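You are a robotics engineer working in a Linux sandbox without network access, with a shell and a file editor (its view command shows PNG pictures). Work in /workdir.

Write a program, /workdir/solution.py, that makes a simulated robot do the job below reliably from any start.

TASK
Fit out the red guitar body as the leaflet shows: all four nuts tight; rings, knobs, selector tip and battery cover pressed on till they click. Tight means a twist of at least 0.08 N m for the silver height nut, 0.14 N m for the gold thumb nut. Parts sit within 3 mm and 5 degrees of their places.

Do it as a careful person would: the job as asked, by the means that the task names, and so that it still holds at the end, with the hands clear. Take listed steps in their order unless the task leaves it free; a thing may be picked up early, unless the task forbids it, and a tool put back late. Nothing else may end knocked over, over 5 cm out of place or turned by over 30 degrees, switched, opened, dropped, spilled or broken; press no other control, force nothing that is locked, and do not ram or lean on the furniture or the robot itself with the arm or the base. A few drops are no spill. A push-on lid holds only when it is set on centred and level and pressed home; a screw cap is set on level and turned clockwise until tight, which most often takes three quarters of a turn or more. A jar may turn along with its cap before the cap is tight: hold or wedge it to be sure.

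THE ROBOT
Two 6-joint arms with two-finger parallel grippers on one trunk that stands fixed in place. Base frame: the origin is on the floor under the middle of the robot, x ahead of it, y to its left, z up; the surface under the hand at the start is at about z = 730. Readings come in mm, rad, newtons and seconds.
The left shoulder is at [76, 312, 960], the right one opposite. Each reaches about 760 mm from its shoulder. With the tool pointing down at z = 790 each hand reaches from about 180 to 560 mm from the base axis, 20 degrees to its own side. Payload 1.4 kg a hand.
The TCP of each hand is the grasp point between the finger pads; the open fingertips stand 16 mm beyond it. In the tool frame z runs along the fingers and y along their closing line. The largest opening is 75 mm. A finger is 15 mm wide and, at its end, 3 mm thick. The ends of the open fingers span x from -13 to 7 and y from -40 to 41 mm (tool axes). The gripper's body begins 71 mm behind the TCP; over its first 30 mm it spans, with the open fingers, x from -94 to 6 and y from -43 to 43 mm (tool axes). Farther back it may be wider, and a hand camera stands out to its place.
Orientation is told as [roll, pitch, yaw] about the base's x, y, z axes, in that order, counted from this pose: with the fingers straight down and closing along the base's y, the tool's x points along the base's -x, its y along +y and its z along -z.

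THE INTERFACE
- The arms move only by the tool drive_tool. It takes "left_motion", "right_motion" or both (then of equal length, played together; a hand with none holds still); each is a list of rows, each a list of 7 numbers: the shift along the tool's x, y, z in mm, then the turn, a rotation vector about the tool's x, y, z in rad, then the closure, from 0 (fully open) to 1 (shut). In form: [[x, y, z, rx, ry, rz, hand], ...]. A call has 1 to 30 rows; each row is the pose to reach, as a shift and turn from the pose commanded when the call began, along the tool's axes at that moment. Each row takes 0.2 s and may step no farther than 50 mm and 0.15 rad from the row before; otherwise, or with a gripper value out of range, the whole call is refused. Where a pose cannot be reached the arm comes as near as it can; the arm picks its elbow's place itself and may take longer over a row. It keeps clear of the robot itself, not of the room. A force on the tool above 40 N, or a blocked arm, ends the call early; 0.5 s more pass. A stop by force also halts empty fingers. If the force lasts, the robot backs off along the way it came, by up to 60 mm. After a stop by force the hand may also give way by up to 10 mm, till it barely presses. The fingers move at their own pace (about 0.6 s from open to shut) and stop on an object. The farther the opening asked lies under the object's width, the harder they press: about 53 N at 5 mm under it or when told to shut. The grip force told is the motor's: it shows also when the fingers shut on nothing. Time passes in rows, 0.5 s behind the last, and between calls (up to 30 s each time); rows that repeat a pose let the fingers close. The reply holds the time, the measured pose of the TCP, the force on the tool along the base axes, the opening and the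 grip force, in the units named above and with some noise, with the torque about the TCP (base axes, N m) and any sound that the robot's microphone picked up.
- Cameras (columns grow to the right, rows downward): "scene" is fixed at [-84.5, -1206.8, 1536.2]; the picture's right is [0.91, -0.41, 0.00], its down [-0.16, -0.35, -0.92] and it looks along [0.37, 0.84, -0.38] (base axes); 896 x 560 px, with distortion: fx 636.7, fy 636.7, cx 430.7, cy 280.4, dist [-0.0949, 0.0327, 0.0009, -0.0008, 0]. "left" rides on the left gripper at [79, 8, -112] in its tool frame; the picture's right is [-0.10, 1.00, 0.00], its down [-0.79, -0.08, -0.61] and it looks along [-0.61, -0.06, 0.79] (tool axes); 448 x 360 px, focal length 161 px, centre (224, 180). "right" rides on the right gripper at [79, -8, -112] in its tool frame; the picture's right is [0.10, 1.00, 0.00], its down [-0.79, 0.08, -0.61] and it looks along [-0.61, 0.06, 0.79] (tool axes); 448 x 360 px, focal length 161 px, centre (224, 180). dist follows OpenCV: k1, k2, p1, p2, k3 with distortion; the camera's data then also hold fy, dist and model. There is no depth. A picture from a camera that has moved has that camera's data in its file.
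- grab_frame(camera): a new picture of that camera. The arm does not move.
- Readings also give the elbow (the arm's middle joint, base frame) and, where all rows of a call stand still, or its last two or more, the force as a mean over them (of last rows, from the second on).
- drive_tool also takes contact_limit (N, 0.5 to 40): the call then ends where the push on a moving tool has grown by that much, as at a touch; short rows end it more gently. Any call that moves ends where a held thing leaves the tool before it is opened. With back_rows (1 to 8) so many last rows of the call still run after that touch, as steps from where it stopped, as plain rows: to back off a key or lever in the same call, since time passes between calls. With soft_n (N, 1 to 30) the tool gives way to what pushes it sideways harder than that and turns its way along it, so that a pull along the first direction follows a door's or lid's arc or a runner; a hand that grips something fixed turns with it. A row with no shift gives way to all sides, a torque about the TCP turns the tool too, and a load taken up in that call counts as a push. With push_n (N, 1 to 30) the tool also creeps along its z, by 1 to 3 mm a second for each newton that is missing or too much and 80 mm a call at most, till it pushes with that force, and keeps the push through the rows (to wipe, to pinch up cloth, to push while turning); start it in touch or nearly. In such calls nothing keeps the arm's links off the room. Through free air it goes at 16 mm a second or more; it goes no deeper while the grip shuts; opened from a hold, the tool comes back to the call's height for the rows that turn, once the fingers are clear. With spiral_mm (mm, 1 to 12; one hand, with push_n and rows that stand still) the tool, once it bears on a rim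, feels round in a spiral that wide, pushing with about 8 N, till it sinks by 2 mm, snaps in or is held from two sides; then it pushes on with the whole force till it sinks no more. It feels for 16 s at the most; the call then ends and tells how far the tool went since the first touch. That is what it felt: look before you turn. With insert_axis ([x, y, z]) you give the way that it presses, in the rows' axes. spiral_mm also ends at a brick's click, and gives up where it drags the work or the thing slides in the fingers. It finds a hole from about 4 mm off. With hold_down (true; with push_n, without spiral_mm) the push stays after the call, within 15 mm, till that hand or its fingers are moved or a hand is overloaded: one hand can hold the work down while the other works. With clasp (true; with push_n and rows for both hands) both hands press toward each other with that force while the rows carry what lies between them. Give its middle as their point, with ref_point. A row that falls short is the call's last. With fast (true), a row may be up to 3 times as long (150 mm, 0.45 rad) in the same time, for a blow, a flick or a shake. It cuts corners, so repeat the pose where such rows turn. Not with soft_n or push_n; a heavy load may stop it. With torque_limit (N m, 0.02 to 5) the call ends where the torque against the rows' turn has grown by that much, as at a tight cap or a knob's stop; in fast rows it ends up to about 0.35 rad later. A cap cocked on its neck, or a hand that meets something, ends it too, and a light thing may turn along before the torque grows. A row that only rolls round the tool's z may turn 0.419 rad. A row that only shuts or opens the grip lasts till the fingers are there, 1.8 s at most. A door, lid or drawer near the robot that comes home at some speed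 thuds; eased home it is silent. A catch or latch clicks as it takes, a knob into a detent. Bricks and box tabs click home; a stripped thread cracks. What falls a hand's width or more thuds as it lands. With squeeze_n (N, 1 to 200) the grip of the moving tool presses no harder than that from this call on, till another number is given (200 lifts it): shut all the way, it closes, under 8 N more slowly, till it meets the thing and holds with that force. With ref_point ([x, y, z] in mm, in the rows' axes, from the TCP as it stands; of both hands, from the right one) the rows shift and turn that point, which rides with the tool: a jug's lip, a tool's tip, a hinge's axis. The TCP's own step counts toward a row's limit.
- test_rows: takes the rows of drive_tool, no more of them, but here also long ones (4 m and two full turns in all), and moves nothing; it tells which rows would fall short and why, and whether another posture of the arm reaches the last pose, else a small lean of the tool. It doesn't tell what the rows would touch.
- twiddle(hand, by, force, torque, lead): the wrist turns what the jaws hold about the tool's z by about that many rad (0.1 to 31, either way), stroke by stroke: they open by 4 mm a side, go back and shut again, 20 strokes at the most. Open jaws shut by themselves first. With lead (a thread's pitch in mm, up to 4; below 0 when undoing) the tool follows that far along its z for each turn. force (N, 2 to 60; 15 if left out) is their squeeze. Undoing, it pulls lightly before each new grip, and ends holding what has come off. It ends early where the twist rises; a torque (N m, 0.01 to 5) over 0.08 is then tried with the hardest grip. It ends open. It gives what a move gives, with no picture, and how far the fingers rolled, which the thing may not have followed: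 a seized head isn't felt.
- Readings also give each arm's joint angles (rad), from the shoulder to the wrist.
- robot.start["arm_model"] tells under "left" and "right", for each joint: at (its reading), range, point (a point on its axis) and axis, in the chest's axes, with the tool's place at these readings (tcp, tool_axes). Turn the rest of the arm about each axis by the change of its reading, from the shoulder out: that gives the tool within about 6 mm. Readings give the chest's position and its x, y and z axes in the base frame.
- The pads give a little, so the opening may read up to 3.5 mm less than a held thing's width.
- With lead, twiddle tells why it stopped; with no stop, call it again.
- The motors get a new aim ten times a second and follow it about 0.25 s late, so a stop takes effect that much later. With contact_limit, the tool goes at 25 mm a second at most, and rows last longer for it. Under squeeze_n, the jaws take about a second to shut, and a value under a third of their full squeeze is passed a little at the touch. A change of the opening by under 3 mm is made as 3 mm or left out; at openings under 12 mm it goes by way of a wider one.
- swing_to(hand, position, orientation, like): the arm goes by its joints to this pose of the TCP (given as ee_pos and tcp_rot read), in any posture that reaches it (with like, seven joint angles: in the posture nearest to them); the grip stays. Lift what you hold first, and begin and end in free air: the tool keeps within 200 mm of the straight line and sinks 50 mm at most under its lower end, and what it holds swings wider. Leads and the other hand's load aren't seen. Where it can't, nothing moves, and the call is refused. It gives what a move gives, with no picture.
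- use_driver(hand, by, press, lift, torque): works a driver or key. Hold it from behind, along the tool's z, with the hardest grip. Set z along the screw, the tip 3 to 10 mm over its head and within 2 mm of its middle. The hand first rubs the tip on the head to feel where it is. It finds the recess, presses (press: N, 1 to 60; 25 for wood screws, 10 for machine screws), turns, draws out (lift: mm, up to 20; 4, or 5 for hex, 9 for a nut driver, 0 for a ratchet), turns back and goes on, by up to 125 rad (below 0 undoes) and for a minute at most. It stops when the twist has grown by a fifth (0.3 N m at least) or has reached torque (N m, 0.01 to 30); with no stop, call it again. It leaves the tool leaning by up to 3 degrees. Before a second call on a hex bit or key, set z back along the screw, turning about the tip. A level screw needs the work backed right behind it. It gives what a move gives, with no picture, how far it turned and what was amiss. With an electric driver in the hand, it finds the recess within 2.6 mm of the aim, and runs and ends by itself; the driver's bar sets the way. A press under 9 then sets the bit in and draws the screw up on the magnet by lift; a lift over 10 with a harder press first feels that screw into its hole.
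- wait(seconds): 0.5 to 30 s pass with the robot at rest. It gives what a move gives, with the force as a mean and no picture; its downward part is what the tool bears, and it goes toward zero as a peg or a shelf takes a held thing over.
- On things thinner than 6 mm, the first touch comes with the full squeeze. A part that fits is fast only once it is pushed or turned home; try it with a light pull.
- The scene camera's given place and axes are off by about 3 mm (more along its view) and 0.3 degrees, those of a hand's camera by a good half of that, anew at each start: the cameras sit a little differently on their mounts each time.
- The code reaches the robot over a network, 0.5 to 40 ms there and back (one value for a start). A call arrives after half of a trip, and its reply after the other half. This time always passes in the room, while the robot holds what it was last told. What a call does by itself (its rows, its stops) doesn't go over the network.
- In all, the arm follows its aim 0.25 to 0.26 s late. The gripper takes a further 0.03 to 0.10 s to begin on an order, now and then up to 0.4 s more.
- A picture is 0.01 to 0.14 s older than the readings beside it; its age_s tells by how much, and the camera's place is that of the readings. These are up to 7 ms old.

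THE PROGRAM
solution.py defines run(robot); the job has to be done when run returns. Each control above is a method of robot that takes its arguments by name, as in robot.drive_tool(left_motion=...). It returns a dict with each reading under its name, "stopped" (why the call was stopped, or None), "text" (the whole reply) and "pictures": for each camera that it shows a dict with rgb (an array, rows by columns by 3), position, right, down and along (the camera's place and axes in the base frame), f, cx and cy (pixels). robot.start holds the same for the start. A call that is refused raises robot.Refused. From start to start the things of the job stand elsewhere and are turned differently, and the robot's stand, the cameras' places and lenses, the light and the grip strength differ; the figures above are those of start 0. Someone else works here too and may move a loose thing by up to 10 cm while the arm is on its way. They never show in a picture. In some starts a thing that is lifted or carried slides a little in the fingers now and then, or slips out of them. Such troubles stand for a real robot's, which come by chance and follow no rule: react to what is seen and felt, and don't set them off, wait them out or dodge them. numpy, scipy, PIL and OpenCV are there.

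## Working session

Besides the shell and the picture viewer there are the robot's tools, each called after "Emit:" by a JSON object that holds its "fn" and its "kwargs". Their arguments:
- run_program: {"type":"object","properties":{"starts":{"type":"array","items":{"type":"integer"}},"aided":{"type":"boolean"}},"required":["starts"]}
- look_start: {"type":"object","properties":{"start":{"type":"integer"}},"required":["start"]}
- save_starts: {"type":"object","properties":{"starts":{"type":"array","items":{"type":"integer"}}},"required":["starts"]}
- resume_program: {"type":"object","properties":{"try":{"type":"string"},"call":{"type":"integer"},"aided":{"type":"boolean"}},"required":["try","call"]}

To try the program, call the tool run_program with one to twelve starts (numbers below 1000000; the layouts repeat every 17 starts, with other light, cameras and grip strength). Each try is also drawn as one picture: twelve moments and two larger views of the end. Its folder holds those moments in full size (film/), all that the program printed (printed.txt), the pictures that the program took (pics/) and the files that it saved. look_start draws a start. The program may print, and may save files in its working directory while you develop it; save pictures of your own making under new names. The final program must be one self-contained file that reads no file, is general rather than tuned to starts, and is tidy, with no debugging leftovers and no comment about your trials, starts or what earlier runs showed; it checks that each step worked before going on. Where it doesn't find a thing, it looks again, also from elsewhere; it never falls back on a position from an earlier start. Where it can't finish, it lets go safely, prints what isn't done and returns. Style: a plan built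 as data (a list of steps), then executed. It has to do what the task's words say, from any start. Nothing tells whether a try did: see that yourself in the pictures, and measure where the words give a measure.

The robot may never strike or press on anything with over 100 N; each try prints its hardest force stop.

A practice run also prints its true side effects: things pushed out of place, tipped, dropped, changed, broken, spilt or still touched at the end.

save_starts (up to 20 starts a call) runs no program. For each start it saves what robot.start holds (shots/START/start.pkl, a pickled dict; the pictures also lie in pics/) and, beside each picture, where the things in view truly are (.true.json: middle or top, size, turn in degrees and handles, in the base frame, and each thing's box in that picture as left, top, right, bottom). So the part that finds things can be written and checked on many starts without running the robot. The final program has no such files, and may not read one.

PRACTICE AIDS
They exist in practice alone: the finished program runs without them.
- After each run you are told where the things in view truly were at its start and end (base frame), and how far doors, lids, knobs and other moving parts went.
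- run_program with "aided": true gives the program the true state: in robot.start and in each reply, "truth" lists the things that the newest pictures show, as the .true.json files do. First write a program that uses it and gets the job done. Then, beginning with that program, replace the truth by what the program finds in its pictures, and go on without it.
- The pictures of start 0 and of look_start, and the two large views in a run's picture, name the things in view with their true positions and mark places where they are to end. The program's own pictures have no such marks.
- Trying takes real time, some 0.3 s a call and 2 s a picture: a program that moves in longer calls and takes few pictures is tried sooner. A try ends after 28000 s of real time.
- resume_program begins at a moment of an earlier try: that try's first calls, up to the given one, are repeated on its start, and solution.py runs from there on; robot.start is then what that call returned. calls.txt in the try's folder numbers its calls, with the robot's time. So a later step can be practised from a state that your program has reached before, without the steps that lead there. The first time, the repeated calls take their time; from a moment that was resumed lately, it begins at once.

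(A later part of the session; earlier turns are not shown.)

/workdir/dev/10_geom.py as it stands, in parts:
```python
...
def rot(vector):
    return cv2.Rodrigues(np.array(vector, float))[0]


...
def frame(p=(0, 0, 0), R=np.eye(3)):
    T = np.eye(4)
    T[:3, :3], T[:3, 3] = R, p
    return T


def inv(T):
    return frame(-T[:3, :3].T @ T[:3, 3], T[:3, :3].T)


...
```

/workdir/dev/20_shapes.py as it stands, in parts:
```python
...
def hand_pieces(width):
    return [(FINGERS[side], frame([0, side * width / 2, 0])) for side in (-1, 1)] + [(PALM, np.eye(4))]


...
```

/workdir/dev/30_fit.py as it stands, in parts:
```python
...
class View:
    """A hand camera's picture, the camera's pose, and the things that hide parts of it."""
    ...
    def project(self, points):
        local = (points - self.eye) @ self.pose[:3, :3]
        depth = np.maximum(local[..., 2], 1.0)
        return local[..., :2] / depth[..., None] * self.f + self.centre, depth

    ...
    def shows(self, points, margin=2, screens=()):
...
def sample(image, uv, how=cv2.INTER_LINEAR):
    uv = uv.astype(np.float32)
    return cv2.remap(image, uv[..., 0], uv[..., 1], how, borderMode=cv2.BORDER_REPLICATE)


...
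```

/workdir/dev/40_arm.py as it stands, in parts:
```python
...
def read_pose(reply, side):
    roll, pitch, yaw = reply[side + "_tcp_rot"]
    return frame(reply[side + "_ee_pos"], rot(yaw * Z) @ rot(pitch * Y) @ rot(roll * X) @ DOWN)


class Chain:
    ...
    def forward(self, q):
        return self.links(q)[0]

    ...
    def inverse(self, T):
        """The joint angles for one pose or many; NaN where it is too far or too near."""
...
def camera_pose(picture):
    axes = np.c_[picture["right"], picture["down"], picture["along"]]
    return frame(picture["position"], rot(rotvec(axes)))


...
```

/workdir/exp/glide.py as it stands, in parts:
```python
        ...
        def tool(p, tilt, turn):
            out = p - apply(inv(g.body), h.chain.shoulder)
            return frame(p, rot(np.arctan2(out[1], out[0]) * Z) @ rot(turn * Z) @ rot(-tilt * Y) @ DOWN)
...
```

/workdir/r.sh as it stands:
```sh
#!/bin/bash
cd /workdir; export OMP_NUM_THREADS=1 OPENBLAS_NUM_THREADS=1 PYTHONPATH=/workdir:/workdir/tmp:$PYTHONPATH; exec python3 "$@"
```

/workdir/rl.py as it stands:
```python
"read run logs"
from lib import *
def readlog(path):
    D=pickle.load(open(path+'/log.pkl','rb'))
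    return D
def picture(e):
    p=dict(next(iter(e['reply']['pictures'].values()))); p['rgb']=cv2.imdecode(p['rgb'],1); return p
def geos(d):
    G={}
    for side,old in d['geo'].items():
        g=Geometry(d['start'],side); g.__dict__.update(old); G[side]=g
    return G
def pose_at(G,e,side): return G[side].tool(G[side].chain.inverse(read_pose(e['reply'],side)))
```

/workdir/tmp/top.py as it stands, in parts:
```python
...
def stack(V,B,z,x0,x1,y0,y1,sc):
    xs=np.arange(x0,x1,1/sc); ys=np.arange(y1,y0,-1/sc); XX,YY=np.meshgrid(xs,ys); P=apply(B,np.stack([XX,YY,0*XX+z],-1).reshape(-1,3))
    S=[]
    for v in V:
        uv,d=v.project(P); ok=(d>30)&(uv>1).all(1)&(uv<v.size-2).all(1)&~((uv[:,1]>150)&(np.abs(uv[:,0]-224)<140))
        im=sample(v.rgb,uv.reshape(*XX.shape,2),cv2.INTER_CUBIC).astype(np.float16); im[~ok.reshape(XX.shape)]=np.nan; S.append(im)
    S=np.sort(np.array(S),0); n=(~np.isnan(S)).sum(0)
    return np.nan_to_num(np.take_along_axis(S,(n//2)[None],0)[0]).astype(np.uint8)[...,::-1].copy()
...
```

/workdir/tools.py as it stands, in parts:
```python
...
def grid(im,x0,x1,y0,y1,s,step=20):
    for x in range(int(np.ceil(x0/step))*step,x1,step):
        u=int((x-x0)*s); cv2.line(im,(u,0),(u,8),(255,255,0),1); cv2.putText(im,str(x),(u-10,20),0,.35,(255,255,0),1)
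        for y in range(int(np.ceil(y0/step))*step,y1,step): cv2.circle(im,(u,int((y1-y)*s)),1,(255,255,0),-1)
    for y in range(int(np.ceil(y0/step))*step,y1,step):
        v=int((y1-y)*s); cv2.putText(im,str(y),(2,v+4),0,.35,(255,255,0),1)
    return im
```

Emit:
{"fn": "run_program", "kwargs": {"starts": [51,63], "aided": true}}

```text
start 51: the program ran to its end; ended at 6359 s after 2827 calls; force stops 0; side effects: guitar battery on the floor; picture: runs/021_start51/film.png
truly, at the start (base frame, mm): black guitar pickup middle [332.0, 353.0, 755.0], turned -177.0 degrees; silver guitar pickup middle [409.0, 438.0, 743.0], turned 92.0 degrees; silver guitar bridge middle [599.0, 220.0, 747.0], turned -90.0 degrees; gold tailpiece middle [346.0, -18.0, 748.0], turned -7.0 degrees; silver control plate middle [375.0, -382.0, 758.0], turned 134.0 degrees; pickup selector middle [353.0, -203.0, 763.0], turned -30.0 degrees; blue preamp battery middle [486.0, -418.0, 750.0], turned -76.0 degrees; cream pickup ring middle [628.0, 413.0, 746.0], turned 149.0 degrees; cream pickup ring middle [658.0, 287.0, 747.0], turned 76.0 degrees; silver height nut middle [518.0, 433.0, 734.0], turned 175.0 degrees; gold thumb nut middle [522.0, 346.0, 748.0], turned -32.0 degrees; silver height nut middle [387.0, 263.0, 746.0], turned -177.0 degrees; gold thumb nut middle [351.0, 221.0, 748.0], turned 82.0 degrees; black control knob middle [541.0, -206.0, 750.0], turned 105.0 degrees; black control knob middle [637.0, -293.0, 750.0], turned -141.0 degrees; orange selector tip middle [439.0, -293.0, 748.0], turned 162.0 degrees
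truly, at the end (base frame, mm): black guitar pickup middle [515.0, -55.0, 777.0], turned 91.0 degrees; silver guitar pickup middle [515.0, 20.0, 777.0], turned 91.0 degrees; silver guitar bridge middle [513.0, 71.0, 790.0], turned -88.0 degrees; gold tailpiece middle [512.0, 118.0, 787.0], turned 90.0 degrees; silver control plate middle [430.0, 83.0, 780.0], turned -89.0 degrees; pickup selector middle [437.0, -76.0, 783.0], turned -75.0 degrees; blue preamp battery middle [591.0, -15.0, 8.0], turned -120.0 degrees; cream pickup ring middle [628.0, 413.0, 746.0], turned 149.0 degrees; cream pickup ring middle [658.0, 287.0, 747.0], turned 76.0 degrees; gold thumb nut middle [553.0, 119.0, 800.0], turned -143.0 degrees; silver height nut middle [550.0, 72.0, 784.0], turned -96.0 degrees; gold thumb nut middle [471.0, 117.0, 800.0], turned 165.0 degrees; black control knob middle [541.0, -206.0, 750.0], turned 105.0 degrees; black control knob middle [637.0, -293.0, 750.0], turned -141.0 degrees; orange selector tip middle [437.0, -76.0, 801.0], turned 162.0 degrees; black battery cover middle [601.0, 82.0, 783.0], turned 90.0 degrees
Leaflet step 2: the height nut was not made out.
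Leaflet step 3: the thumb nut did not come tight.
Leaflet step 5: no way was found to take the ring.
Leaflet step 5: the ring was not made out.
Leaflet step 6: no battery was found.
Leaflet step 6: the control plate was not made out.
Not done: height nut, thumb nut, ring, ring, battery, control plate, knob, knob

start 63: the program ran to its end; ended at 4747 s after 1941 calls; force stops 0; side effects: none; picture: runs/021_start63/film.png
truly, at the start (base frame, mm): black guitar pickup middle [288.0, 274.0, 755.0], turned -114.0 degrees; silver guitar pickup middle [455.0, 396.0, 755.0], turned -4.0 degrees; silver guitar bridge middle [565.0, 223.0, 747.0], turned -102.0 degrees; gold tailpiece middle [436.0, 222.0, 748.0], turned -90.0 degrees; silver control plate middle [437.0, -341.0, 758.0], turned 99.0 degrees; pickup selector middle [263.0, 16.0, 751.0], turned -22.0 degrees; blue preamp battery middle [288.0, -114.0, 750.0], turned 21.0 degrees; cream pickup ring middle [592.0, 433.0, 741.0], turned 89.0 degrees; cream pickup ring middle [573.0, 286.0, 746.0], turned 94.0 degrees; silver height nut middle [401.0, 388.0, 746.0], turned -109.0 degrees; gold thumb nut middle [330.0, 367.0, 748.0], turned -114.0 degrees; silver height nut middle [296.0, 433.0, 734.0], turned -65.0 degrees; gold thumb nut middle [475.0, 316.0, 748.0], turned -63.0 degrees; black control knob middle [297.0, -396.0, 750.0], turned -10.0 degrees; black control knob middle [576.0, -395.0, 750.0], turned 77.0 degrees; orange selector tip middle [382.0, -230.0, 748.0], turned -114.0 degrees
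truly, at the end (base frame, mm): black guitar pickup middle [465.0, -51.0, 777.0], turned -90.0 degrees; silver guitar pickup middle [464.0, 25.0, 777.0], turned -90.0 degrees; silver guitar bridge middle [465.0, 76.0, 790.0], turned -90.0 degrees; gold tailpiece middle [466.0, 122.0, 787.0], turned -91.0 degrees; silver control plate middle [382.0, 89.0, 780.0], turned -89.0 degrees; cream pickup ring middle [465.0, -52.0, 782.0], turned -90.0 degrees; cream pickup ring middle [465.0, 24.0, 782.0], turned 90.0 degrees; silver height nut middle [502.0, 75.0, 784.0], turned -43.0 degrees; gold thumb nut middle [507.0, 122.0, 800.0], turned 65.0 degrees; silver height nut middle [296.0, 433.0, 734.0], turned -65.0 degrees; gold thumb nut middle [425.0, 123.0, 800.0], turned 73.0 degrees; black control knob middle [382.0, 117.0, 793.0], turned 86.0 degrees; black control knob middle [383.0, 61.0, 793.0], turned 134.0 degrees; black battery cover middle [553.0, 84.0, 783.0], turned 90.0 degrees
Leaflet step 2: the height nut was not made out.
Leaflet step 3: the thumb nut did not come tight.
Not done: height nut, thumb nut
```

```bash
cd /workdir; wc runs/021_start*/say.txt; grep -v "^    load\|^    base" runs/021_start63/say.txt | cut -c1-190 | awk '/turned/{n++; if(n%1==0 && n>18) next} {print}' | head -120
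```

```text
  485  7717 37291 runs/021_start51/say.txt
  470  7383 35306 runs/021_start63/say.txt
  955 15100 72597 total
body [455.5  -2.2] known 17 []
tailpiece t 112 call 61 real 71 cpu 15
  seen [1.14] [-228.1  -28.8  -29.5] T0 err [0.5 1.3 0.5] trueT 0
  seen [1.14, 1.02] [-228.2  -28.8  -29.5] T0 err [0.4 1.3 0.5] trueT 0
  left cost 2.3 tilt 0 final True miss [-0.9  0.9  0.5]
  width 17.2 of 18
  fitting at tilt 0 lift 0.0
  dab 0 aim [0. 0.] top 22.5 landed [ 0.1 -0.3 23.4] now [ 0.2 -1.9 16. ]
  sink left 1.0 z 22.7 F [1.4, -0.7, -0.9] w 17.2
  in place 0.69 [-126.1    1.9    9. ] true [-126.7    0.9    9. ] yaw -90.0 T 0
height nut t 171 call 89 real 110 cpu 20
  seen [1.22] [-395.1  -64.8  -32. ] T0 err [-0.4  0.3  0. ] trueT 0
  seen [1.21, 0.6] [-395.2  -65.1  -32. ] T0 err [-0.5 -0.   0. ] trueT 0
  seen [1.2, 0.61, 1.01] [-395.   -65.2  -32. ] T0 err [-0.4 -0.1  0. ] trueT 0
  seen [0.58, 1.04, 0.35] [-394.9  -65.2  -32. ] T0 err [-0.2 -0.1  0. ] trueT 0
  seen [1.03, 0.34, 0.81] [-394.8  -64.9  -32. ] T0 err [-0.2  0.2  0. ] trueT 0
  left cost 3.2 tilt 0 final True miss [-0.2  1.8  0.2]
  width 18.3 of 20
  fitting at tilt 1 lift 0.0
  dab 0 aim [0. 0.] top 14.5 landed [ 0.6  0.8 14.3] now [-0.4  0.4 13.8]
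  dab 1 aim [-0.2 -0.5] top 14.5 landed [ 0.1  0.4 13.9] now [ 0.3 -1.2 12.7]
  dab 2 aim [-0.2 -1. ] top 14.5 landed [ 0.3 -1.5 13.3] now [-0.5 -1.9 12.8]
  dab 3 aim [-1.2 -0.2] top 14.5 landed [ 0.2  0.4 15.8] now [-2.5 -0.1  4.4]
  sink left -1.3 z 23.9 F [2.0, -0.1, -1.1] w 18.3
  in place 0.56 [-80.1  37.1  10.9] true [-79.7  36.9  11. ] yaw -43.0 T 0
  strokes left tilt 8 turn 180
    turned 0.50 miss [ 0.  -2.2 -1.2] w 17.6 lag [  4. -19.  17.  19.  -5. -33.] spring 16 Tz 0.09 true [-79.7  36.9  10. ] yaw 139.0 T 0
    turned 1.00 miss [1.4 0.1 1.9] w 17.6 lag [  5. -11.  12.  15. -10. -26.] spring 15 Tz 0.07 true [-79.7  36.9  10. ] yaw -37.0 T 0
    turned 1.50 miss [-0.4  1.5  0.6] w 17.6 lag [  2. -16.  14.  14.  -7. -34.] spring 22 Tz 0.09 true [-79.7  36.9  10. ] yaw 143.0 T 0
    turned 2.00 miss [-1.3  2.4  0.7] w 17.6 lag [  3. -14.  11.  22.  -5. -37.] spring 28 Tz 0.08 true [-79.7  36.9   9. ] yaw -37.0 T 0
    turned 2.50 miss [ 0.1 -0.4  1.6] w 17.6 lag [  1.  -8.  10.  20.  -9. -29.] spring 17 Tz 0.1 true [-79.7  36.9   9. ] yaw 143.0 T 0
    turned 3.00 miss [1.4 1.6 2. ] w 17.6 lag [  4. -14.  21.  10.  -5. -37.] spring 22 Tz 0.04 true [-79.7  36.9   9. ] yaw -36.0 T 0
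    turned 3.50 miss [1.2 1.5 2.8] w 17.6 lag [  2. -10.  15.  13.  -7. -39.] spring 24 Tz 0.06 true [-79.7  36.9   8. ] yaw 144.0 T 0
    turned 4.00 miss [ 0.6  0.9 -0.4] w 17.6 lag [  2. -16.   8.  24.  -6. -35.] spring 17 Tz 0.12 true [-79.7  36.9   8. ] yaw -36.0 T 0
    turned 4.50 miss [1.2 0.8 2.9] w 17.6 lag [  3.  -9.   9.  19.  -6. -39.] spring 28 Tz 0.07 true [-79.7  36.9   7. ] yaw 144.0 T 0
    turned 5.00 miss [ 0.9 -0.2 -0.1] w 17.6 lag [  2. -17.  16.  17.  -6. -36.] spring 26 Tz 0.06 true [-79.7  36.9   7. ] yaw -35.0 T 0
    turned 5.50 miss [-1.4 -0.8 -0.8] w 17.9 lag [  0. -18.  23.  12.  -7. -38.] spring 22 Tz 0.09 true [-79.7  36.9   7. ] yaw 144.0 T 0
    turned 6.00 miss [0.  2.5 4.3] w 17.6 lag [  2.  -8.  10.  17.  -8. -50.] spring 41 Tz 0.15 true [-79.7  36.9   6. ] yaw -35.0 T 0
    turned 6.50 miss [ 0.6 -0.3  1.5] w 0.0 lag [ 1. -0.  1. -1. -0. -1.] spring 1 Tz 0.0 true [-79.7  36.9   6. ] yaw -43.0 T 0
    turned 7.00 miss [-0.3  1.9  4.1] w 0.0 lag [ 1. -0.  1. -1. -1. -5.] spring 0 Tz 0.04 true [-79.7  36.9   6. ] yaw -43.0 T 0
    turned 7.50 miss [1.1 1.9 2.3] w 0.0 lag [-2.  1. -3.  9.  3. -1.] spring 1 Tz -0.01 true [-80.7  36.9   6. ] yaw -40.0 T 0
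    turned 8.00 miss [ 1.5  0.3 -1. ] w 0.0 lag [ 0.  0. -0.  0. -2.  0.] spring 1 Tz 0.0 true [-80.7  35.9   6. ] yaw -43.0 T 0
    turned 8.50 miss [-0.1  0.1  0.9] w 0.0 lag [ 1. -0.  0. -0.  0.  0.] spring 0 Tz -0.02 true [-81.7  35.9   6. ] yaw -43.0 T 0
    turned 9.00 miss [0.4 0.9 1.2] w 0.0 lag [ 1. -1.  2. -1.  1. -2.] spring 0 Tz -0.02 true [-81.7  35.9   6. ] yaw -37.0 T 0
  TROUBLE the height nut did not come tight | 
  strokes left tilt 8 turn 180
height nut t 1121 call 462 real 594 cpu 36
  seen [1.08] [-440.  -170.3  -44. ] T0 err [-0.3 -0.2  0. ] trueT 0
  seen [1.06, 0.05] [-439.7 -170.3  -44. ] T0 err [-0.1 -0.2  0. ] trueT 0
  seen [1.25] [-440.1 -170.1  -44. ] T0 err [-0.4 -0.   0. ] trueT 0
  seen [1.24, -0.02] [-439.9 -170.2  -44. ] T0 err [-0.2 -0.1  0. ] trueT 0
  seen [0.87] [-439.7 -169.9  -44. ] T0 err [-0.1  0.2  0. ] trueT 0
  seen [0.86, 0.08] [-439.7 -169.9  -44. ] T0 err [-0.1  0.2  0. ] trueT 0
  seen [1.39] [-439.9 -170.4  -44. ] T0 err [-0.3 -0.3  0. ] trueT 0
  seen [1.4, -0.03] [-439.9 -170.4  -44. ] T0 err [-0.2 -0.3  0. ] trueT 0
  seen [1.23] [-439.9 -170.3  -44. ] T0 err [-0.2 -0.2  0. ] trueT 0
  seen [1.23, -0.06] [-439.9 -170.3  -44. ] T0 err [-0.2 -0.2  0. ] trueT 0
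  TROUBLE the height nut was not made out | 
  seen [1.13] [-439.7 -170.4  -44. ] T0 err [-0.1 -0.3  0. ] trueT 0
  seen [1.12, 0.28] [-439.5 -170.4  -44. ] T0 err [ 0.1 -0.3  0. ] trueT 0
  seen [1.04] [-440.  -170.2  -44. ] T0 err [-0.4 -0.1  0. ] trueT 0
  seen [1.03, 0.08] [-440.  -170.3  -44. ] T0 err [-0.3 -0.2  0. ] trueT 0
  seen [1.1] [-439.5 -170.1  -44. ] T0 err [0.2 0.  0. ] trueT 0
  seen [1.09, 0.19] [-439.5 -170.1  -44. ] T0 err [ 0.2 -0.   0. ] trueT 0
  seen [1.5] [-439.9 -170.5  -44. ] T0 err [-0.2 -0.4  0. ] trueT 0
  seen [1.49, -0.04] [-439.8 -170.4  -44. ] T0 err [-0.2 -0.3  0. ] trueT 0
  seen [1.17] [-439.9 -170.3  -44. ] T0 err [-0.2 -0.2  0. ] trueT 0
  seen [1.16, 0.07] [-439.6 -170.2  -44. ] T0 err [ 0.  -0.1  0. ] trueT 0
  TROUBLE the height nut was not made out | 
  seen [1.17] [-439.7 -170.3  -44. ] T0 err [-0.1 -0.2  0. ] trueT 0
  seen [1.17, 0.14] [-439.7 -170.4  -44. ] T0 err [-0.  -0.3  0. ] trueT 0
  seen [1.22] [-439.7 -170.1  -44. ] T0 err [-0.1  0.   0. ] trueT 0
  seen [1.23, -0.07] [-439.9 -170.3  -44. ] T0 err [-0.2 -0.2  0. ] trueT 0
  seen [1.06] [-439.5 -169.9  -44. ] T0 err [0.1 0.2 0. ] trueT 0
  seen [1.01, 0.08] [-439.5 -170.4  -44. ] T0 err [ 0.2 -0.3  0. ] trueT 0
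  seen [1.22] [-439.9 -170.5  -44. ] T0 err [-0.2 -0.4  0. ] trueT 0
  seen [1.21, -0.03] [-439.8 -170.5  -44. ] T0 err [-0.2 -0.4  0. ] trueT 0
  seen [0.92] [-439.9 -170.2  -44. ] T0 err [-0.2 -0.1  0. ] trueT 0
  seen [0.92, 0.01] [-439.9 -170.3  -44. ] T0 err [-0.2 -0.2  0. ] trueT 0
  TROUBLE the height nut was not made out | 
  seen [1.15] [-439.9 -170.3  -44. ] T0 err [-0.3 -0.2  0. ] trueT 0
  seen [1.14, 0.01] [-439.8 -170.4  -44. ] T0 err [-0.1 -0.3  0. ] trueT 0
  seen [1.18] [-440.  -170.3  -44. ] T0 err [-0.3 -0.2  0. ] trueT 0
  seen [1.18, 0.07] [-440.  -170.4  -44. ] T0 err [-0.3 -0.3  0. ] trueT 0
  seen [1.07] [-439.7 -170.   -44. ] T0 err [-0.1  0.1  0. ] trueT 0
  seen [1.05, 0.01] [-439.7 -169.8  -44. ] T0 err [-0.   0.3  0. ] trueT 0
  seen [1.41] [-439.8 -170.4  -44. ] T0 err [-0.1 -0.3  0. ] trueT 0
  seen [1.4, 0.07] [-439.7 -170.5  -44. ] T0 err [-0.  -0.4  0. ] trueT 0
  seen [1.16] [-439.9 -170.2  -44. ] T0 err [-0.2 -0.1  0. ] trueT 0
  seen [1.15, -0.03] [-439.8 -170.3  -44. ] T0 err [-0.1 -0.2  0. ] trueT 0
  TROUBLE the height nut was not made out | 
bridge t 1384 call 565 real 725 cpu 89
  seen [0.82] [-229.6   99.2  -31. ] T0 err [0.1 0.3 0. ] trueT 0
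  seen [0.77, 0.5] [-229.3   99.9  -31. ] T0 err [0.3 1.  0. ] trueT 0
  left cost 3.1 tilt 8 final True miss [-0.2 -0.1 -0.6]
  width 13.3 of 14
  fitting at tilt 7 lift 0.0
  dab 0 aim [0. 0.] top 11.5 landed [ 0.7  0.6 12.5] now [ 0.  -1.2  4.8]
  sink left -0.3 z 27.4 F [3.7, -1.1, -0.9] w 13.3
  in place 0.69 [-80.3  -0.6  15. ] true [-81.7  -1.1  12. ] yaw -90.0 T 7
thumb nut t 1438 call 591 real 750 cpu 94
  seen [0.75] [-373.7 -135.6  -30. ] T0 err [-0.   0.5  0. ] trueT 0
  seen [0.73, 0.65] [-373.8 -136.   -30. ] T0 err [-0.1  0.1  0. ] trueT 0
  seen [0.73, 0.66, 0.93] [-373.6 -135.9  -30. ] T0 err [0.1 0.2 0. ] trueT 0
  seen [0.7, 0.92, 0.87] [-373.4 -136.3  -30. ] T0 err [ 0.3 -0.2  0. ] trueT 0
  seen [0.93, 0.85, 0.75] [-373.6 -136.1  -30. ] T0 err [0.1 0.  0. ] trueT 0
  left cost 2.3 tilt 0 final True miss [-1.3  1.   0.8]
  width 19.9 of 21
  fitting at tilt 0 lift 0.0
  dab 0 aim [2.2 3.9] top 3.2 landed [1.6 2.4 2.2] now [2.8 2.2 2. ]
  dab 1 aim [0. 0.] top 2.0 landed [-0.1  0.7  2.8] now [-1.3 -0.4 -3.1]
  sink left 0.0 z 37.9 F [-1.3, 0.5, 3.6] w 19.9
  in place 0.64 [-126.5   40.9   28. ] true [-128.7   39.9   28. ] yaw 155.0 T 0
  strokes left tilt 8 turn 180
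  TROUBLE the thumb nut did not come tight | 
  strokes left tilt 8 turn 180
  TROUBLE the thumb nut was not between the fingers | 
  strokes left tilt 8 turn 180
  TROUBLE the thumb nut did not come tight | 
  strokes left tilt 8 turn 180
```

```bash
cd /workdir; awk '/^silver pickup/{p=1} p' runs/021_start63/say.txt | grep -v "^    load\|^  seen" | cut -c1-130 | head -130
```

```text
silver pickup t 3476 call 1382 real 1690 cpu 120
  left cost 2.6 tilt 8 final True miss [-1.   0.3 -0.8]
  width 37.4 of 38
  fitting at tilt 7 lift 0.1
  dab 0 aim [0. 0.] top 14.0 landed [-1.3  0.3 15. ] now [-0.1 -1.1  8.9]
  sink left 0.3 z 17.5 F [6.5, -3.3, -0.3] w 37.4
  in place 0.78 [-29.2   0.2  -1.1] true [-31.6  -0.1  -1. ] yaw -90.0 T 0
black pickup t 3550 call 1415 real 1729 cpu 125
  left cost 8.7 tilt 0 final False miss [-0.5  1.6  0.4]
  width 37.4 of 38
  put at [ -12. -144.  -36.] tilt 1 slant 0 lift 0.0 miss [-1.5 -0.2 -0.6]
  left cost 4.4 tilt 23 final True miss [-0.4 -0.2  1.2]
  width 37.1 of 38
  fitting at tilt 22 lift 0.0
  dab 0 aim [0. 0.] top 14.0 landed [-0.5  1.6 18.4] now [ 0.4 -2.   6.4]
  sink left -0.0 z 20.3 F [1.7, -2.3, 0.1] w 37.1
  in place 0.81 [47.7 -0.4 -1.2] true [44.4 -1.1 -1. ] yaw -90.0 T 0
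ring t 3655 call 1460 real 1785 cpu 139
  left cost 12.1 tilt 15 final False miss [-0.1 -0.4 -1. ]
  width 9.0 of 10
  put at [-336.  -24.  -36.] tilt 0 slant -0 lift 0.7 miss [-2.5  3.   4.2]
  TROUBLE no way was found to take the ring | 
  TROUBLE the ring was not made out | 
  left cost 4.2 tilt 8 final True miss [-1.6 -0.4 -0.8]
  width 51.1 of 52
  fitting at tilt 7 lift 1.1
    base 0.69 [-28.7   0.3  -1.4]
    base 0.70 [-29.    0.1  -1.2]
  dab 0 aim [0. 0.] top 11.6 landed [ 0.1  0.5 13.5] now [-1.3 -2.6  5.5]
  sink left 1.4 z 18.4 F [-1.5, 0.8, -0.5] w 51.1
    press 12 z 15.2 F [1.9, -2.2, 9.8] w 51.1
    press 18 z 13.6 F [3.2, -2.1, 14.5] w 51.1
    heard: snap
    press 24 z 10.4 F [3.2, -3.9, 20.2] w 51.1
  in place 0.78 [-28.6  -0.1   4.4] true [-30.6  -1.1   4. ] yaw 90.0 T 0
ring t 3893 call 1561 real 1913 cpu 185
  left cost 6.3 tilt 23 final True miss [ 0.5  0.1 -0.4]
  width 50.7 of 52
  fitting at tilt 22 lift 0.0
    base 0.78 [47.1 -0.7 -1.6]
    base 0.79 [47.2  0.2 -1.5]
  dab 0 aim [0. 0.] top 11.6 landed [ 0.2 -0.3 10.7] now [-1.2 -2.6  2.4]
  sink left 2.9 z 19.6 F [2.8, -3.1, 0.8] w 50.7
  sink left 1.4 z 18.1 F [3.5, -2.9, 4.4] w 50.7
    press 12 z 15.8 F [-1.8, 0.5, 9.4] w 50.7
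    press 18 z 13.9 F [-0.3, -1.0, 15.8] w 50.7
    press 24 z 11.7 F [-0.1, 0.4, 19.5] w 50.7
    heard: snap
    press 30 z 8.1 F [1.3, -1.9, 23.6] w 50.7
  in place 0.82 [47.6 -0.3  4.6] true [44.4 -1.1  4. ] yaw -90.0 T 0
battery t 3964 call 1595 real 1955 cpu 190
  left cost 9.2 tilt 0 final True miss [-1.6  0.3 -1.8]
  width 25.0 of 26
  fitting at tilt 0 lift 14.7
  dab 0 aim [0. 0.] top 22.5 landed [-0.  -0.  19.8] now [-0.8 -0.3  8.3]
  sink left 0.0 z 10.8 F [-1.0, 0.4, 1.5] w 25.0
  in place 0.00 [-88.5  88.  -14. ] true [-90.7  85.9 -14. ] yaw 90.0 T 0
selector t 4048 call 1628 real 2000 cpu 205
  left cost 3.0 tilt 0 final True miss [0.7 0.4 1.8]
  width 14.4 of 15
  fitting at tilt 0 lift 0.0
  dab 0 aim [0. 0.] top 16.0 landed [-0.1 -0.4 15. ] now [-2.7  0.1  9.4]
  sink left -0.0 z 18.0 F [-0.6, 1.1, -0.7] w 14.4
  in place 0.81 [ 64.7 -79.    5.1] true [ 62.4 -79.1   5. ] yaw 64.0 T 0
control plate t 4100 call 1652 real 2027 cpu 210
  right cost 9.5 tilt 0 final False miss [-0.9  1.1 -0.1]
  width 29.2 of 30
  put at [ -12. -144.  -36.] tilt 2 slant 0 lift 0.0 miss [3.5 1.5 0.6]
  right cost 4.8 tilt 15 final True miss [ 1.3  1.  -0.2]
  width 29.2 of 30
  fitting at tilt 14 lift 3.8
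  dab 0 aim [0. 0.] top 14.5 landed [ 1.7  2.1 17.7] now [1.8 1.1 7.1]
  sink left 0.3 z 18.9 F [1.7, 2.9, -1.6] w 29.2
  in place 0.67 [-96.2 -82.4   2.1] true [-97.7 -83.1   2. ] yaw -90.0 T 0
battery cover t 4210 call 1702 real 2083 cpu 221
  right cost 10.4 tilt 0 final False miss [ 0.6 -0.4 -0.7]
  width 10.9 of 11.2
  put at [ -12. -144.  -36.] tilt 0 slant 0 lift 0.0 miss [ 4.8 -0.3 -0.5]
  left cost 3.8 tilt 7 final True miss [ 0.1  0.1 -1.1]
  width 10.9 of 11.2
  fitting at tilt 8 lift 0.0
  dab 0 aim [ 0.  -4.5] top 4.0 landed [-1.2 -3.6  3.9] now [-1.8 -6.3  1.7]
  dab 1 aim [0. 0.] top 1.7 landed [-0.6  0.1  3. ] now [-0.1  1.  -0.6]
  dab 2 aim [ 0.8 -0.2] top 1.7 landed [ 0.6 -0.8  1.5] now [-0.9  0.3 -0.7]
  sink left 0.0 z 23.2 F [-8.3, 3.3, 2.5] w 10.9
    press 12 z 20.1 F [-1.4, 0.8, 10.8] w 10.9
    heard: snap
    press 18 z 17.8 F [3.3, -1.1, 15.7] w 10.9
  in place 0.73 [-87.9  87.5   5.2] 
selector tip t 4363 call 1775 real 2173 cpu 230
  right cost 11.1 tilt 38 final False miss [-0.9 -0.3 -1.4]
  width 10.9 of 12
  put at [ 138. -114.  -36.] tilt 39 slant -14 lift 0.0 miss [ 2.3  1.3 -0.6]
  right cost 2.0 tilt 0 final True miss [ 0.5  0.6 -0.3]
  width 10.9 of 12
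  fitting at tilt 0 lift 0.0
    base 0.78 [ 64.  -78.7   5.6]
    base 0.77 [ 63.9 -78.8   5.7]
  dab 0 aim [0. 0.] top 11.0 landed [ 1.8 -1.3  7.8] now [ 0.3 -2.1  3.7]
  sink left 0.5 z 33.7 F [-0.4, 1.3, -0.2] w 10.9
    press 12 z 32.4 F [0.6, 0.1, 10.5] w 10.9
    heard: snap
    press 18 z 31.0 F [0.4, -0.7, 15.7] w 10.9
  in place 0.76 [ 65.3 -79.   24. ] true [ 63.4 -80.1  23. ] yaw -103.0 T 0
knob t 4484 call 1827 real 2253 cpu 248
  right cost 2.5 tilt 8 final True miss [1.7 4.4 7.5]
  TROUBLE the fingers did not get round the knob | 
  right cost 2.5 tilt 7 final True miss [1.8 1.2 2.8]
  width 19.1 of 21
  fitting at tilt 7 lift 0.0
    base 0.78 [-99.4 -82.9   2.2]
    base 0.78 [-98.9 -83.2   2.3]
  dab 0 aim [0. 0.] top 12.0 landed [ 1.3  0.9 13.9] now [4.5 1.6 2.6]
  sink left 2.6 z 30.6 F [-1.4, -1.8, -0.2] w 19.1
  sink left 2.0 z 30.0 F [-2.3, -2.7, 3.3] w 19.1
  sink left 1.5 z 29.4 F [-2.8, -2.1, 5.0] w 19.1
    press 12 z 28.9 F [0.4, 1.3, 9.4] w 19.1
    press 18 z 27.7 F [0.1, -0.5, 15.5] w 19.1
    heard: snap
    press 24 z 25.5 F [0.3, 0.7, 21.8] w 19.1
  in place 0.64 [-67.3 -81.7  15. ] true [-68.7 -83.1  15. ] yaw 132.0 T 0
knob t 4624 call 1885 real 2335 cpu 260
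  right cost 3.1 tilt 7 final True miss [-0.5  1.   1. ]
  width 19.5 of 21
  fitting at tilt 7 lift 0.0
    base 0.69 [-96.5 -83.1   1.7]
    base 0.64 [-95.6 -83.3   1.8]
  dab 0 aim [0. 0.] top 12.0 landed [-0.9  0.5 16.4] now [-2.1 -0.5 12.4]
    base 0.66 [-95.7 -82.7   2.2]
  dab 1 aim [ 0.5 -0.2] top 12.4 landed [ 0.7 -1.1 12.6] now [ 0.8 -1.3 12. ]
```

```bash
cd /workdir; awk '/^silver pickup/{p=1} p' runs/021_start51/say.txt | grep -v "^    base\|press\|dab\|sink" | cut -c1-120 | awk '/^ring/{r++} /^battery t/{r=0} r&&/seen/{s++; if(s>7) next} /^control/{c=1} /^battery cover/{c=0} c&&/seen/{t++; if(t>8) next} {print}' | head -100
```

```text
silver pickup t 3772 call 1515 real 1878 cpu 111
  seen [0.86] [-443.6 -107.   -35. ] T0 err [1.1 0.1 0. ] trueT 0
  seen [0.77, 0.9] [-444.4 -107.7  -35. ] T0 err [ 0.2 -0.6  0. ] trueT 0
  left cost 4.5 tilt 23 final True miss [0.4 0.4 2.5]
  width 37.2 of 38
    load 0.64 value 0.72 gain 0.01 moved 0.7 err [-0.   0.   0.1] trueT 1
  fitting at tilt 23 lift 0.0
    load 0.63 value 0.08 gain 0.01 moved 2.2 err [-1.6  1.6  1.1] trueT 1
    load 0.72 value -0.01 gain -0.11 moved 2.0 err [-1.6  2.   0.1] trueT 5
    load 0.70 value -0.05 gain -0.00 moved 0.2 err [-1.6  1.   0.5] trueT 3
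    load 0.70 value -0.08 gain 0.11 moved 0.2 err [-1.7  1.4  0.6] trueT 2
  in place 0.78 [-28.5   0.4  -1.1] true [-26.6  -1.1  -1. ] yaw 91.0 T 0
black pickup t 3880 call 1563 real 1935 cpu 117
  seen [1.55] [-359.9 -184.6  -23. ] T0 err [-0.3 -0.5  0. ] trueT 0
  seen [1.53, 1.17] [-360.  -184.4  -23.4] T0 err [-0.3 -0.3 -0.4] trueT 0
  left cost 7.9 tilt 37 final True miss [-0.8 -1.3 -0.8]
  width 37.2 of 38
    load 0.75 value 0.18 gain 0.00 moved 0.9 err [-0.1 -0.2 -0.2] trueT 0
  fitting at tilt 37 lift 0.0
    load 0.73 value -0.31 gain 0.00 moved 0.5 err [-1.5  0.4 -0.6] trueT 0
    load 0.70 value -0.39 gain 0.10 moved 0.3 err [-1.7  0.4 -1.9] trueT 1
    load 0.71 value -0.40 gain 0.07 moved 0.3 err [-1.3  0.4 -0.8] trueT 2
    load 0.70 value -0.27 gain 0.03 moved 0.2 err [-2.1  0.3 -0.7] trueT 3
    load 0.69 value -0.28 gain 0.04 moved 0.1 err [-1.5  0.5 -0.7] trueT 2
  in place 0.77 [46.6 -1.2 -1.7] true [48.3 -1.1 -1. ] yaw 91.0 T 0
ring t 3994 call 1616 real 1993 cpu 124
  seen [1.06] [-419.7  112.6  -32. ] T0 err [-0.   0.7  0. ] trueT 0
  seen [1.39] [-419.9  113.   -32. ] T0 err [-0.3  1.1  0. ] trueT 0
  seen [1.24] [-420.   112.4  -32. ] T0 err [-0.4  0.5  0. ] trueT 0
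  seen [1.24, 0.86] [-420.1  112.7  -32.4] T0 err [-0.4  0.8 -0.4] trueT 0
  seen [1.23] [-420.   112.4  -32. ] T0 err [-0.4  0.5  0. ] trueT 0
  TROUBLE the ring was not made out | 
  seen [1.29] [-419.9  112.2  -32. ] T0 err [-0.2  0.3  0. ] trueT 0
  seen [1.38] [-419.6  113.8  -32. ] T0 err [0.1 1.9 0. ] trueT 0
  TROUBLE no way was found to take the ring | 
  TROUBLE no way was found to take the ring | 
  TROUBLE no way was found to take the ring | 
ring t 4172 call 1687 real 2108 cpu 183
  TROUBLE no way was found to take the ring | 
  TROUBLE no way was found to take the ring | 
  TROUBLE no way was found to take the ring | 
  TROUBLE the ring was not made out | 
battery t 4285 call 1733 real 2186 cpu 224
  seen [1.31] [408.6 -30.8 -27.5] T0 err [-2.7 -0.7  0.5] trueT 0
  seen [1.31, 1.11] [411.3 -30.2 -27.5] T0 err [-0.  -0.1  0.5] trueT 0
  right cost 23.0 tilt 0 final False miss [2.1 1.3 0.6]
  width 25.1 of 26
    load 0.50 value 0.32 gain 0.22 moved 1.8 err [-5.4 -1.3 -0.8] trueT 0
  put at [  -6. -228.  -48.] tilt 2 slant 0 lift 0.0 miss [4.2 1.4 0.1]
    heard: thud, thud
  searching for the battery
  searching for the battery
  searching for the battery
  TROUBLE no battery was found | 
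  searching for the battery
  searching for the battery
  searching for the battery
  TROUBLE no battery was found | 
  searching for the battery
  searching for the battery
  searching for the battery
  TROUBLE no battery was found | 
  searching for the battery
  searching for the battery
  searching for the battery
  TROUBLE no battery was found | 
selector t 4944 call 2121 real 2495 cpu 294
  seen [1.09] [ 195.  -163.2  -15. ] T0 err [-1.4 -0.1  0. ] trueT 0
  seen [1.05, 0.98] [ 195.4 -163.   -15. ] T0 err [-0.9  0.1  0. ] trueT 0
  right cost 2.9 tilt 0 final True miss [ 0.1 -2.4  2.7]
  width 14.4 of 15
    load 0.63 value -0.39 gain 0.01 moved 1.4 err [-1.4  0.7  1.6] trueT 1
  fitting at tilt 1 lift 0.0
    load 0.79 value -0.38 gain 0.01 moved 0.6 err [-3.   1.2  1.4] trueT 1
    load 0.81 value -0.51 gain -0.04 moved 0.3 err [-2.5  0.8  2. ] trueT 0
  in place 0.82 [ 66.3 -77.5   5.2] true [ 68.3 -79.1   5. ] yaw -72.0 T 0
control plate t 5004 call 2149 real 2533 cpu 299
  seen [1.02] [ 376.2 -139.8  -19.5] T0 err [0.8 1.3 0.5] trueT 0
  seen [1.0, 1.11] [ 376.4 -140.4  -19.5] T0 err [1.1 0.7 0.5] trueT 0
  right cost 6.2 tilt 22 final True miss [-0.3  2.3  1.5]
  width 28.9 of 30
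    load 0.73 value 0.71 gain -0.01 moved 1.0 err [-0.6  0.6 -0.1] trueT 0
  fitting at tilt 21 lift 3.5
    load 0.67 value -0.42 gain 0.01 moved 0.4 err [-0.1  2.3  0.6] trueT 2
    load 0.66 value -0.20 gain -0.00 moved 0.6 err [-1.2  2.7  1. ] trueT 1
    load 0.69 value -0.21 gain 0.00 moved 1.2 err [-2.   2.1  1. ] trueT 1
    load 0.68 value -0.26 gain 0.00 moved 1.1 err [-1.8  2.8  0.7] trueT 2
  TROUBLE out of reach | 
  searching for the control plate
  seen [0.0] [256.2 208.1 165. ] T0 err [345.8 294.2 163. ] trueT 0
  searching for the control plate
  seen [0.0] [248.6 199.6 152. ] T0 err [338.3 285.7 150. ] trueT 0
  searching for the control plate
  seen [0.0] [256.7 210.3 182. ] T0 err [346.4 296.4 180. ] trueT 0
  searching for the control plate
  seen [0.0] [281.2 199.1 152. ] T0 err [370.8 285.2 150. ] trueT 0
  searching for the control plate
  seen [0.0] [254.  199.5 152. ] T0 err [343.7 285.6 150. ] trueT 0
  TROUBLE the control plate was not made out | 
  searching for the control plate
```

```bash
cd /workdir; awk '/^control plate/{p=1} p' runs/021_start51/say.txt | grep -v "^    load" | cut -c1-150 | sed -n 6,16p; cat > tmp/t8.py <<'E'
from rl import *
d=readlog('runs/021_start63'); names={}
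for e in d['log']:
    for t in (e.get('reply') or {}).get('truth') or []: names[t['name']]=t
print([ (n,t.get('centre') or t.get('top')) for n,t in names.items() if not any(w in n for w in ('nut','knob','ring','pickup','battery','tip','plate','bridge','tail'))])
pics=[e for e in d['log'] if e['call']=='grab_frame']; G=geos(d)
from tools import rect,grid
acc=None
for e in pics[:28]:
    side=e['args']['camera']; g=G[side]; pic=picture(e); given=inv(read_pose(d['start'],side))@camera_pose(d['start']['pictures'][side]); T=g.tool(g.chain.inverse(camera_pose(pic)@inv(given)))
    v=View(pic,T@g.mount,[(sh,T@l) for sh,l in hand_pieces(75)])
    xs,ys=np.meshgrid(np.arange(-750,750,1.),np.arange(330,-330,-1.)); P=np.stack([xs,ys,xs*0-48],-1)
    w=v.shows(P[::4,::4].reshape(-1,3)).reshape(P[::4,::4].shape[:2]); w=cv2.resize(w.astype(np.float32),xs.shape[::-1])/np.linalg.norm(P-v.eye,axis=2)**12*1e27
    im=sample(v.pixels,v.project(P)[0]); acc=(im*w[...,None],w) if acc is None else (acc[0]+im*w[...,None],acc[1]+w)
im=(acc[0]/(acc[1][...,None]+1e-20)).astype(np.uint8)[...,::-1].copy(); cv2.imwrite('tmp/a.png',grid(im,-750,750,-330,330,1,50))
E
./r.sh tmp/t8.py | cut -c1-600
```

```text
  fitting at tilt 21 lift 3.5
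  dab 0 aim [0. 0.] top 14.5 landed [ 0.1 -1.3 15.4] now [ 0.1 -1.  15.3]
  dab 1 aim [0.  0.5] top 15.3 landed [ 0.6  0.9 16.4] now [ 1.3  1.  14. ]
  dab 2 aim [-0.8  0.2] top 15.3 landed [-0.6 -1.4 16. ] now [ 1.8 -3.1  4.2]
  sink left 0.0 z 19.2 F [-1.4, -0.1, 0.5] w 28.9
  TROUBLE out of reach | 
  searching for the control plate
  seen [0.0] [256.2 208.1 165. ] T0 err [345.8 294.2 163. ] trueT 0
  searching for the control plate
  seen [0.0] [248.6 199.6 152. ] T0 err [338.3 285.7 150. ] trueT 0
  searching for the control plate
[('red travel guitar body', [466.0, -6.0, 773.0]), ('travel guitar work board', [446.0, -10.0, 746.0]), ('black power lead', [661.0, -391.0, 733.0]), ('black power plug', [640.0, -279.0, 736.0]), ('purple jack plug', [640.0, 272.0, 736.0]), ('purple patch lead', [661.0, 380.0, 733.0])]
```

View /workdir/tmp/a.png

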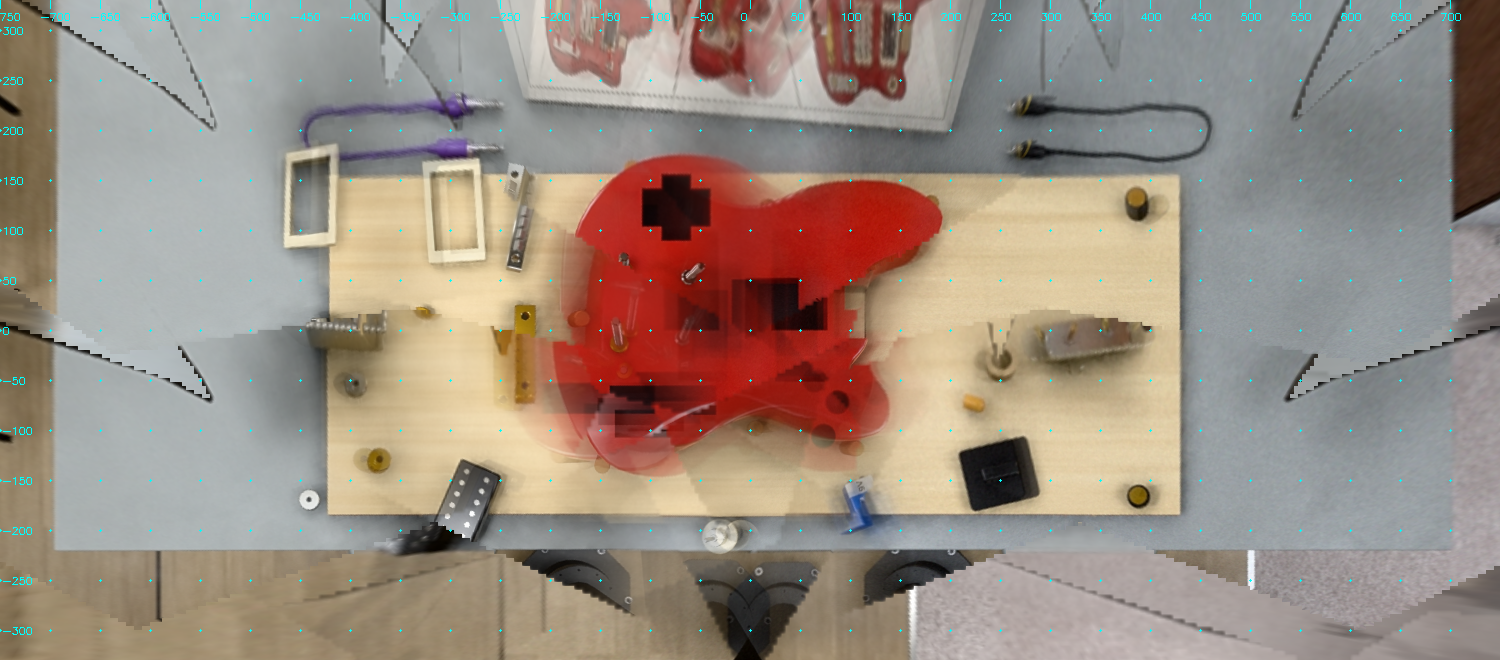

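```bash
cd /workdir
(EVERY=1 ./r.sh label4.py runs/021_start63 runs/021_start51 > tmp/label.log 2>&1 &)
cat > tmp/t9.py <<'E'
from rl import *
d=readlog(sys.argv[1]); G=geos(d); L=d['log']; i=[k for k,e in enumerate(L) if e.get('tag')=='say' and sys.argv[2] in e['text']][0]
aim={}
for k,e in enumerate(L[:i+1]):
    if e['call']=='swing_to': s=e['args']['hand']; aim[s]=G[s].chain.forward(G[s].chain.inverse(frame(e['args']['position'],read_pose({s+'_tcp_rot':e['args']['orientation'],s+'_ee_pos':[0,0,0]},s)[:3,:3])))
    if e['call']=='drive_tool':
        s=[a for a in e['args'] if 'motion' in a][0][:-7]; rows=e['args'][s+'_motion']; ch=G[s].chain
        aim[s]=aim.get(s,read_pose(d['start'],s))@frame(rows[-1][:3],rot(rows[-1][3:6])); q=ch.inverse(read_pose(e['reply'],s))
        if k>i-int(sys.argv[3]): print(e['n'],len(rows),'pose',pose_at(G,e,s)[:3,3].round(1),'lag',((ch.inverse(aim[s])-q)*1e3).round(),'q',q.round(2),e['reply'][s+'_ft_force'],e['reply'][s+'_width'])
    elif e.get('tag')=='say' and k>i-int(sys.argv[3]): print(e['text'][:100])
E
./r.sh tmp/t9.py runs/021_start63 "miss [1.7 4.4 7.5]" 14; ./r.sh tmp/t9.py runs/021_start63 "miss [ 4.8 -0.3 -0.5]" 6;  grep -h "miss" runs/021_start*/say.txt | grep -v "turned\|put" | sed 's/.*miss//' | tr -d '\n' | cut -c1-900; tail -2 tmp/net2.log
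```

```text
1830 16 pose [388.1 110.2  32.8] lag [ -3.  -2.  35. -37. -10. -11.] q [-0.08  1.19  0.65  1.33  1.61 -1.89] [-11.1, 1.6, 0.7] 36.7
  seen [1.62, 1.28] [388.2 111.2 -27.5] T0 err [-0.2  1.3  0.5] trueT 0
1832 24 pose [368.7  62.3  70.1] lag [ -5. -62. 102. -58. -12.  31.] q [-0.21  1.23  0.45  1.5   1.53  0.47] [1.8, 0.1, -1.2] 36.7
1833 17 pose [388.4 114.3  28.4] lag [ -6. -16.  49. -28. -11.   9.] q [-0.28  1.17  0.74  1.24  1.49  1.75] [3.2, 0.2, 1.0] 36.7
  seen [1.68, 1.3, 1.32] [388.6 110.6 -25.7] T1 err [0.3 0.7 2.3] trueT 0
1835 12 pose [387.1 112.    1.5] lag [ -2. -31.  45. -27.  -6.  -1.] q [-0.28  1.22  0.74  1.21  1.48  1.77] [0.1, -0.1, -0.5] 36.7
1836 10 pose [389.5 116.5   8.7] lag [ -2. -31.  54. -27.  -3.  -3.] q [-0.29  1.21  0.74  1.2   1.47  1.76] [-4.6, 1.4, -1.4] 36.7
1837 10 pose [390.2 115.    8.4] lag [ -1. -28.  44. -24.  -2.  -5.] q [-0.29  1.21  0.75  1.2   1.47  1.76] [6.3, -2.0, 0.7] 36.7
1838 10 pose [390.4 115.5   8.6] lag [ -2. -31.  52. -28.  -1.  -4.] q [-0.29  1.21  0.74  1.2   1.47  1.76] [3.9, -0.7, -0.8] 36.7
1839 14 pose [389.8 114.7  -8.2] lag [ -3. -20.  35. -22.  -1.  -4.] q [-0.29  1.23  0.78  1.15  1.47  1.76] [-1.9, 0.5, -0.9] 36.7
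1840 11 pose [391.2 114.9  -8.3] lag [ -1. -19.  32. -17.  -1.  -4.] q [-0.29  1.23  0.78  1.14  1.47  1.76] [-0.3, 0.3, -0.9] 36.7
  right cost 2.5 tilt 8 final True miss [1.7 4.4 7.5]
    load 0.76 value -0.46 gain -0.04 moved 2.6 
1716 12 pose [ -16.  -140.3   24.9] lag [  5.  11.  15. -17.   5.  19.] q [ 0.93  0.84  1.35  0.98  1.59 -0.68] [-0.9, -0.4, 1.5] 10.9
1717 16 pose [ -10.9 -145.2   -8.3] lag [  8.  -1.   7. -18.  -0.   8.] q [ 0.93  0.89  1.39  0.9   1.59 -0.67] [0.3, 1.0, 0.9] 10.9
  put at [ -12. -144.  -36.] tilt 0 slant 0 lift 0.0 miss [ 4.8 -0.3 -0.5]
 [ 0.9 -0.3 -1.3] [-0.1 -1.2 -0.1] [-0.1 -0.6  2.2] [-0.3 -1.2  0.4] [ 0.1 -0.4 -0.8] [1.  0.7 0.6] [0.4 0.4 2.5] [-0.8 -1.3 -0.8] [2.1 1.3 0.6] [ 0.1 -2.4  2.7] [-0.3  2.3  1.5] [2.  0.1 0.7] [ 2.  -0.2  3.3] [ 1.   0.  -0.7] [-0.6 -0.  -0.4] [ 0.1  0.9 -0.6] [-0.9  0.9  0.5] [-0.2  1.8  0.2] [-0.2 -0.1 -0.6] [-1.3  1.   0.8] [-1.   1.6  2.3] [-1.   0.3 -0.8] [-0.5  1.6  0.4] [-0.4 -0.2  1.2] [-0.1 -0.4 -1. ] [-1.6 -0.4 -0.8] [ 0.5  0.1 -0.4] [-1.6  0.3 -1.8] [0.7 0.4 1.8] [-0.9  1.1 -0.1] [ 1.3  1.  -0.2] [ 0.6 -0.4 -0.7] [ 0.1  0.1 -1.1] [-0.9 -0.3 -1.4] [ 0.5  0.6 -0.3] [1.7 4.4 7.5] [1.8 1.2 2.8] [-0.5  1.   1. ]
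65000 5346s loss 0.1434 up 0.172 [0.99 0.84 0.6  0.66 0.73 0.83 0.85 0.79 0.87 0.66 0.75 0.11 0.72 0.75]
70000 5773s loss 0.1359 up 0.120 [0.99 0.85 0.59 0.69 0.67 0.81 0.86 0.78 0.86 0.64 0.73 0.1  0.69 0.8 ]
```

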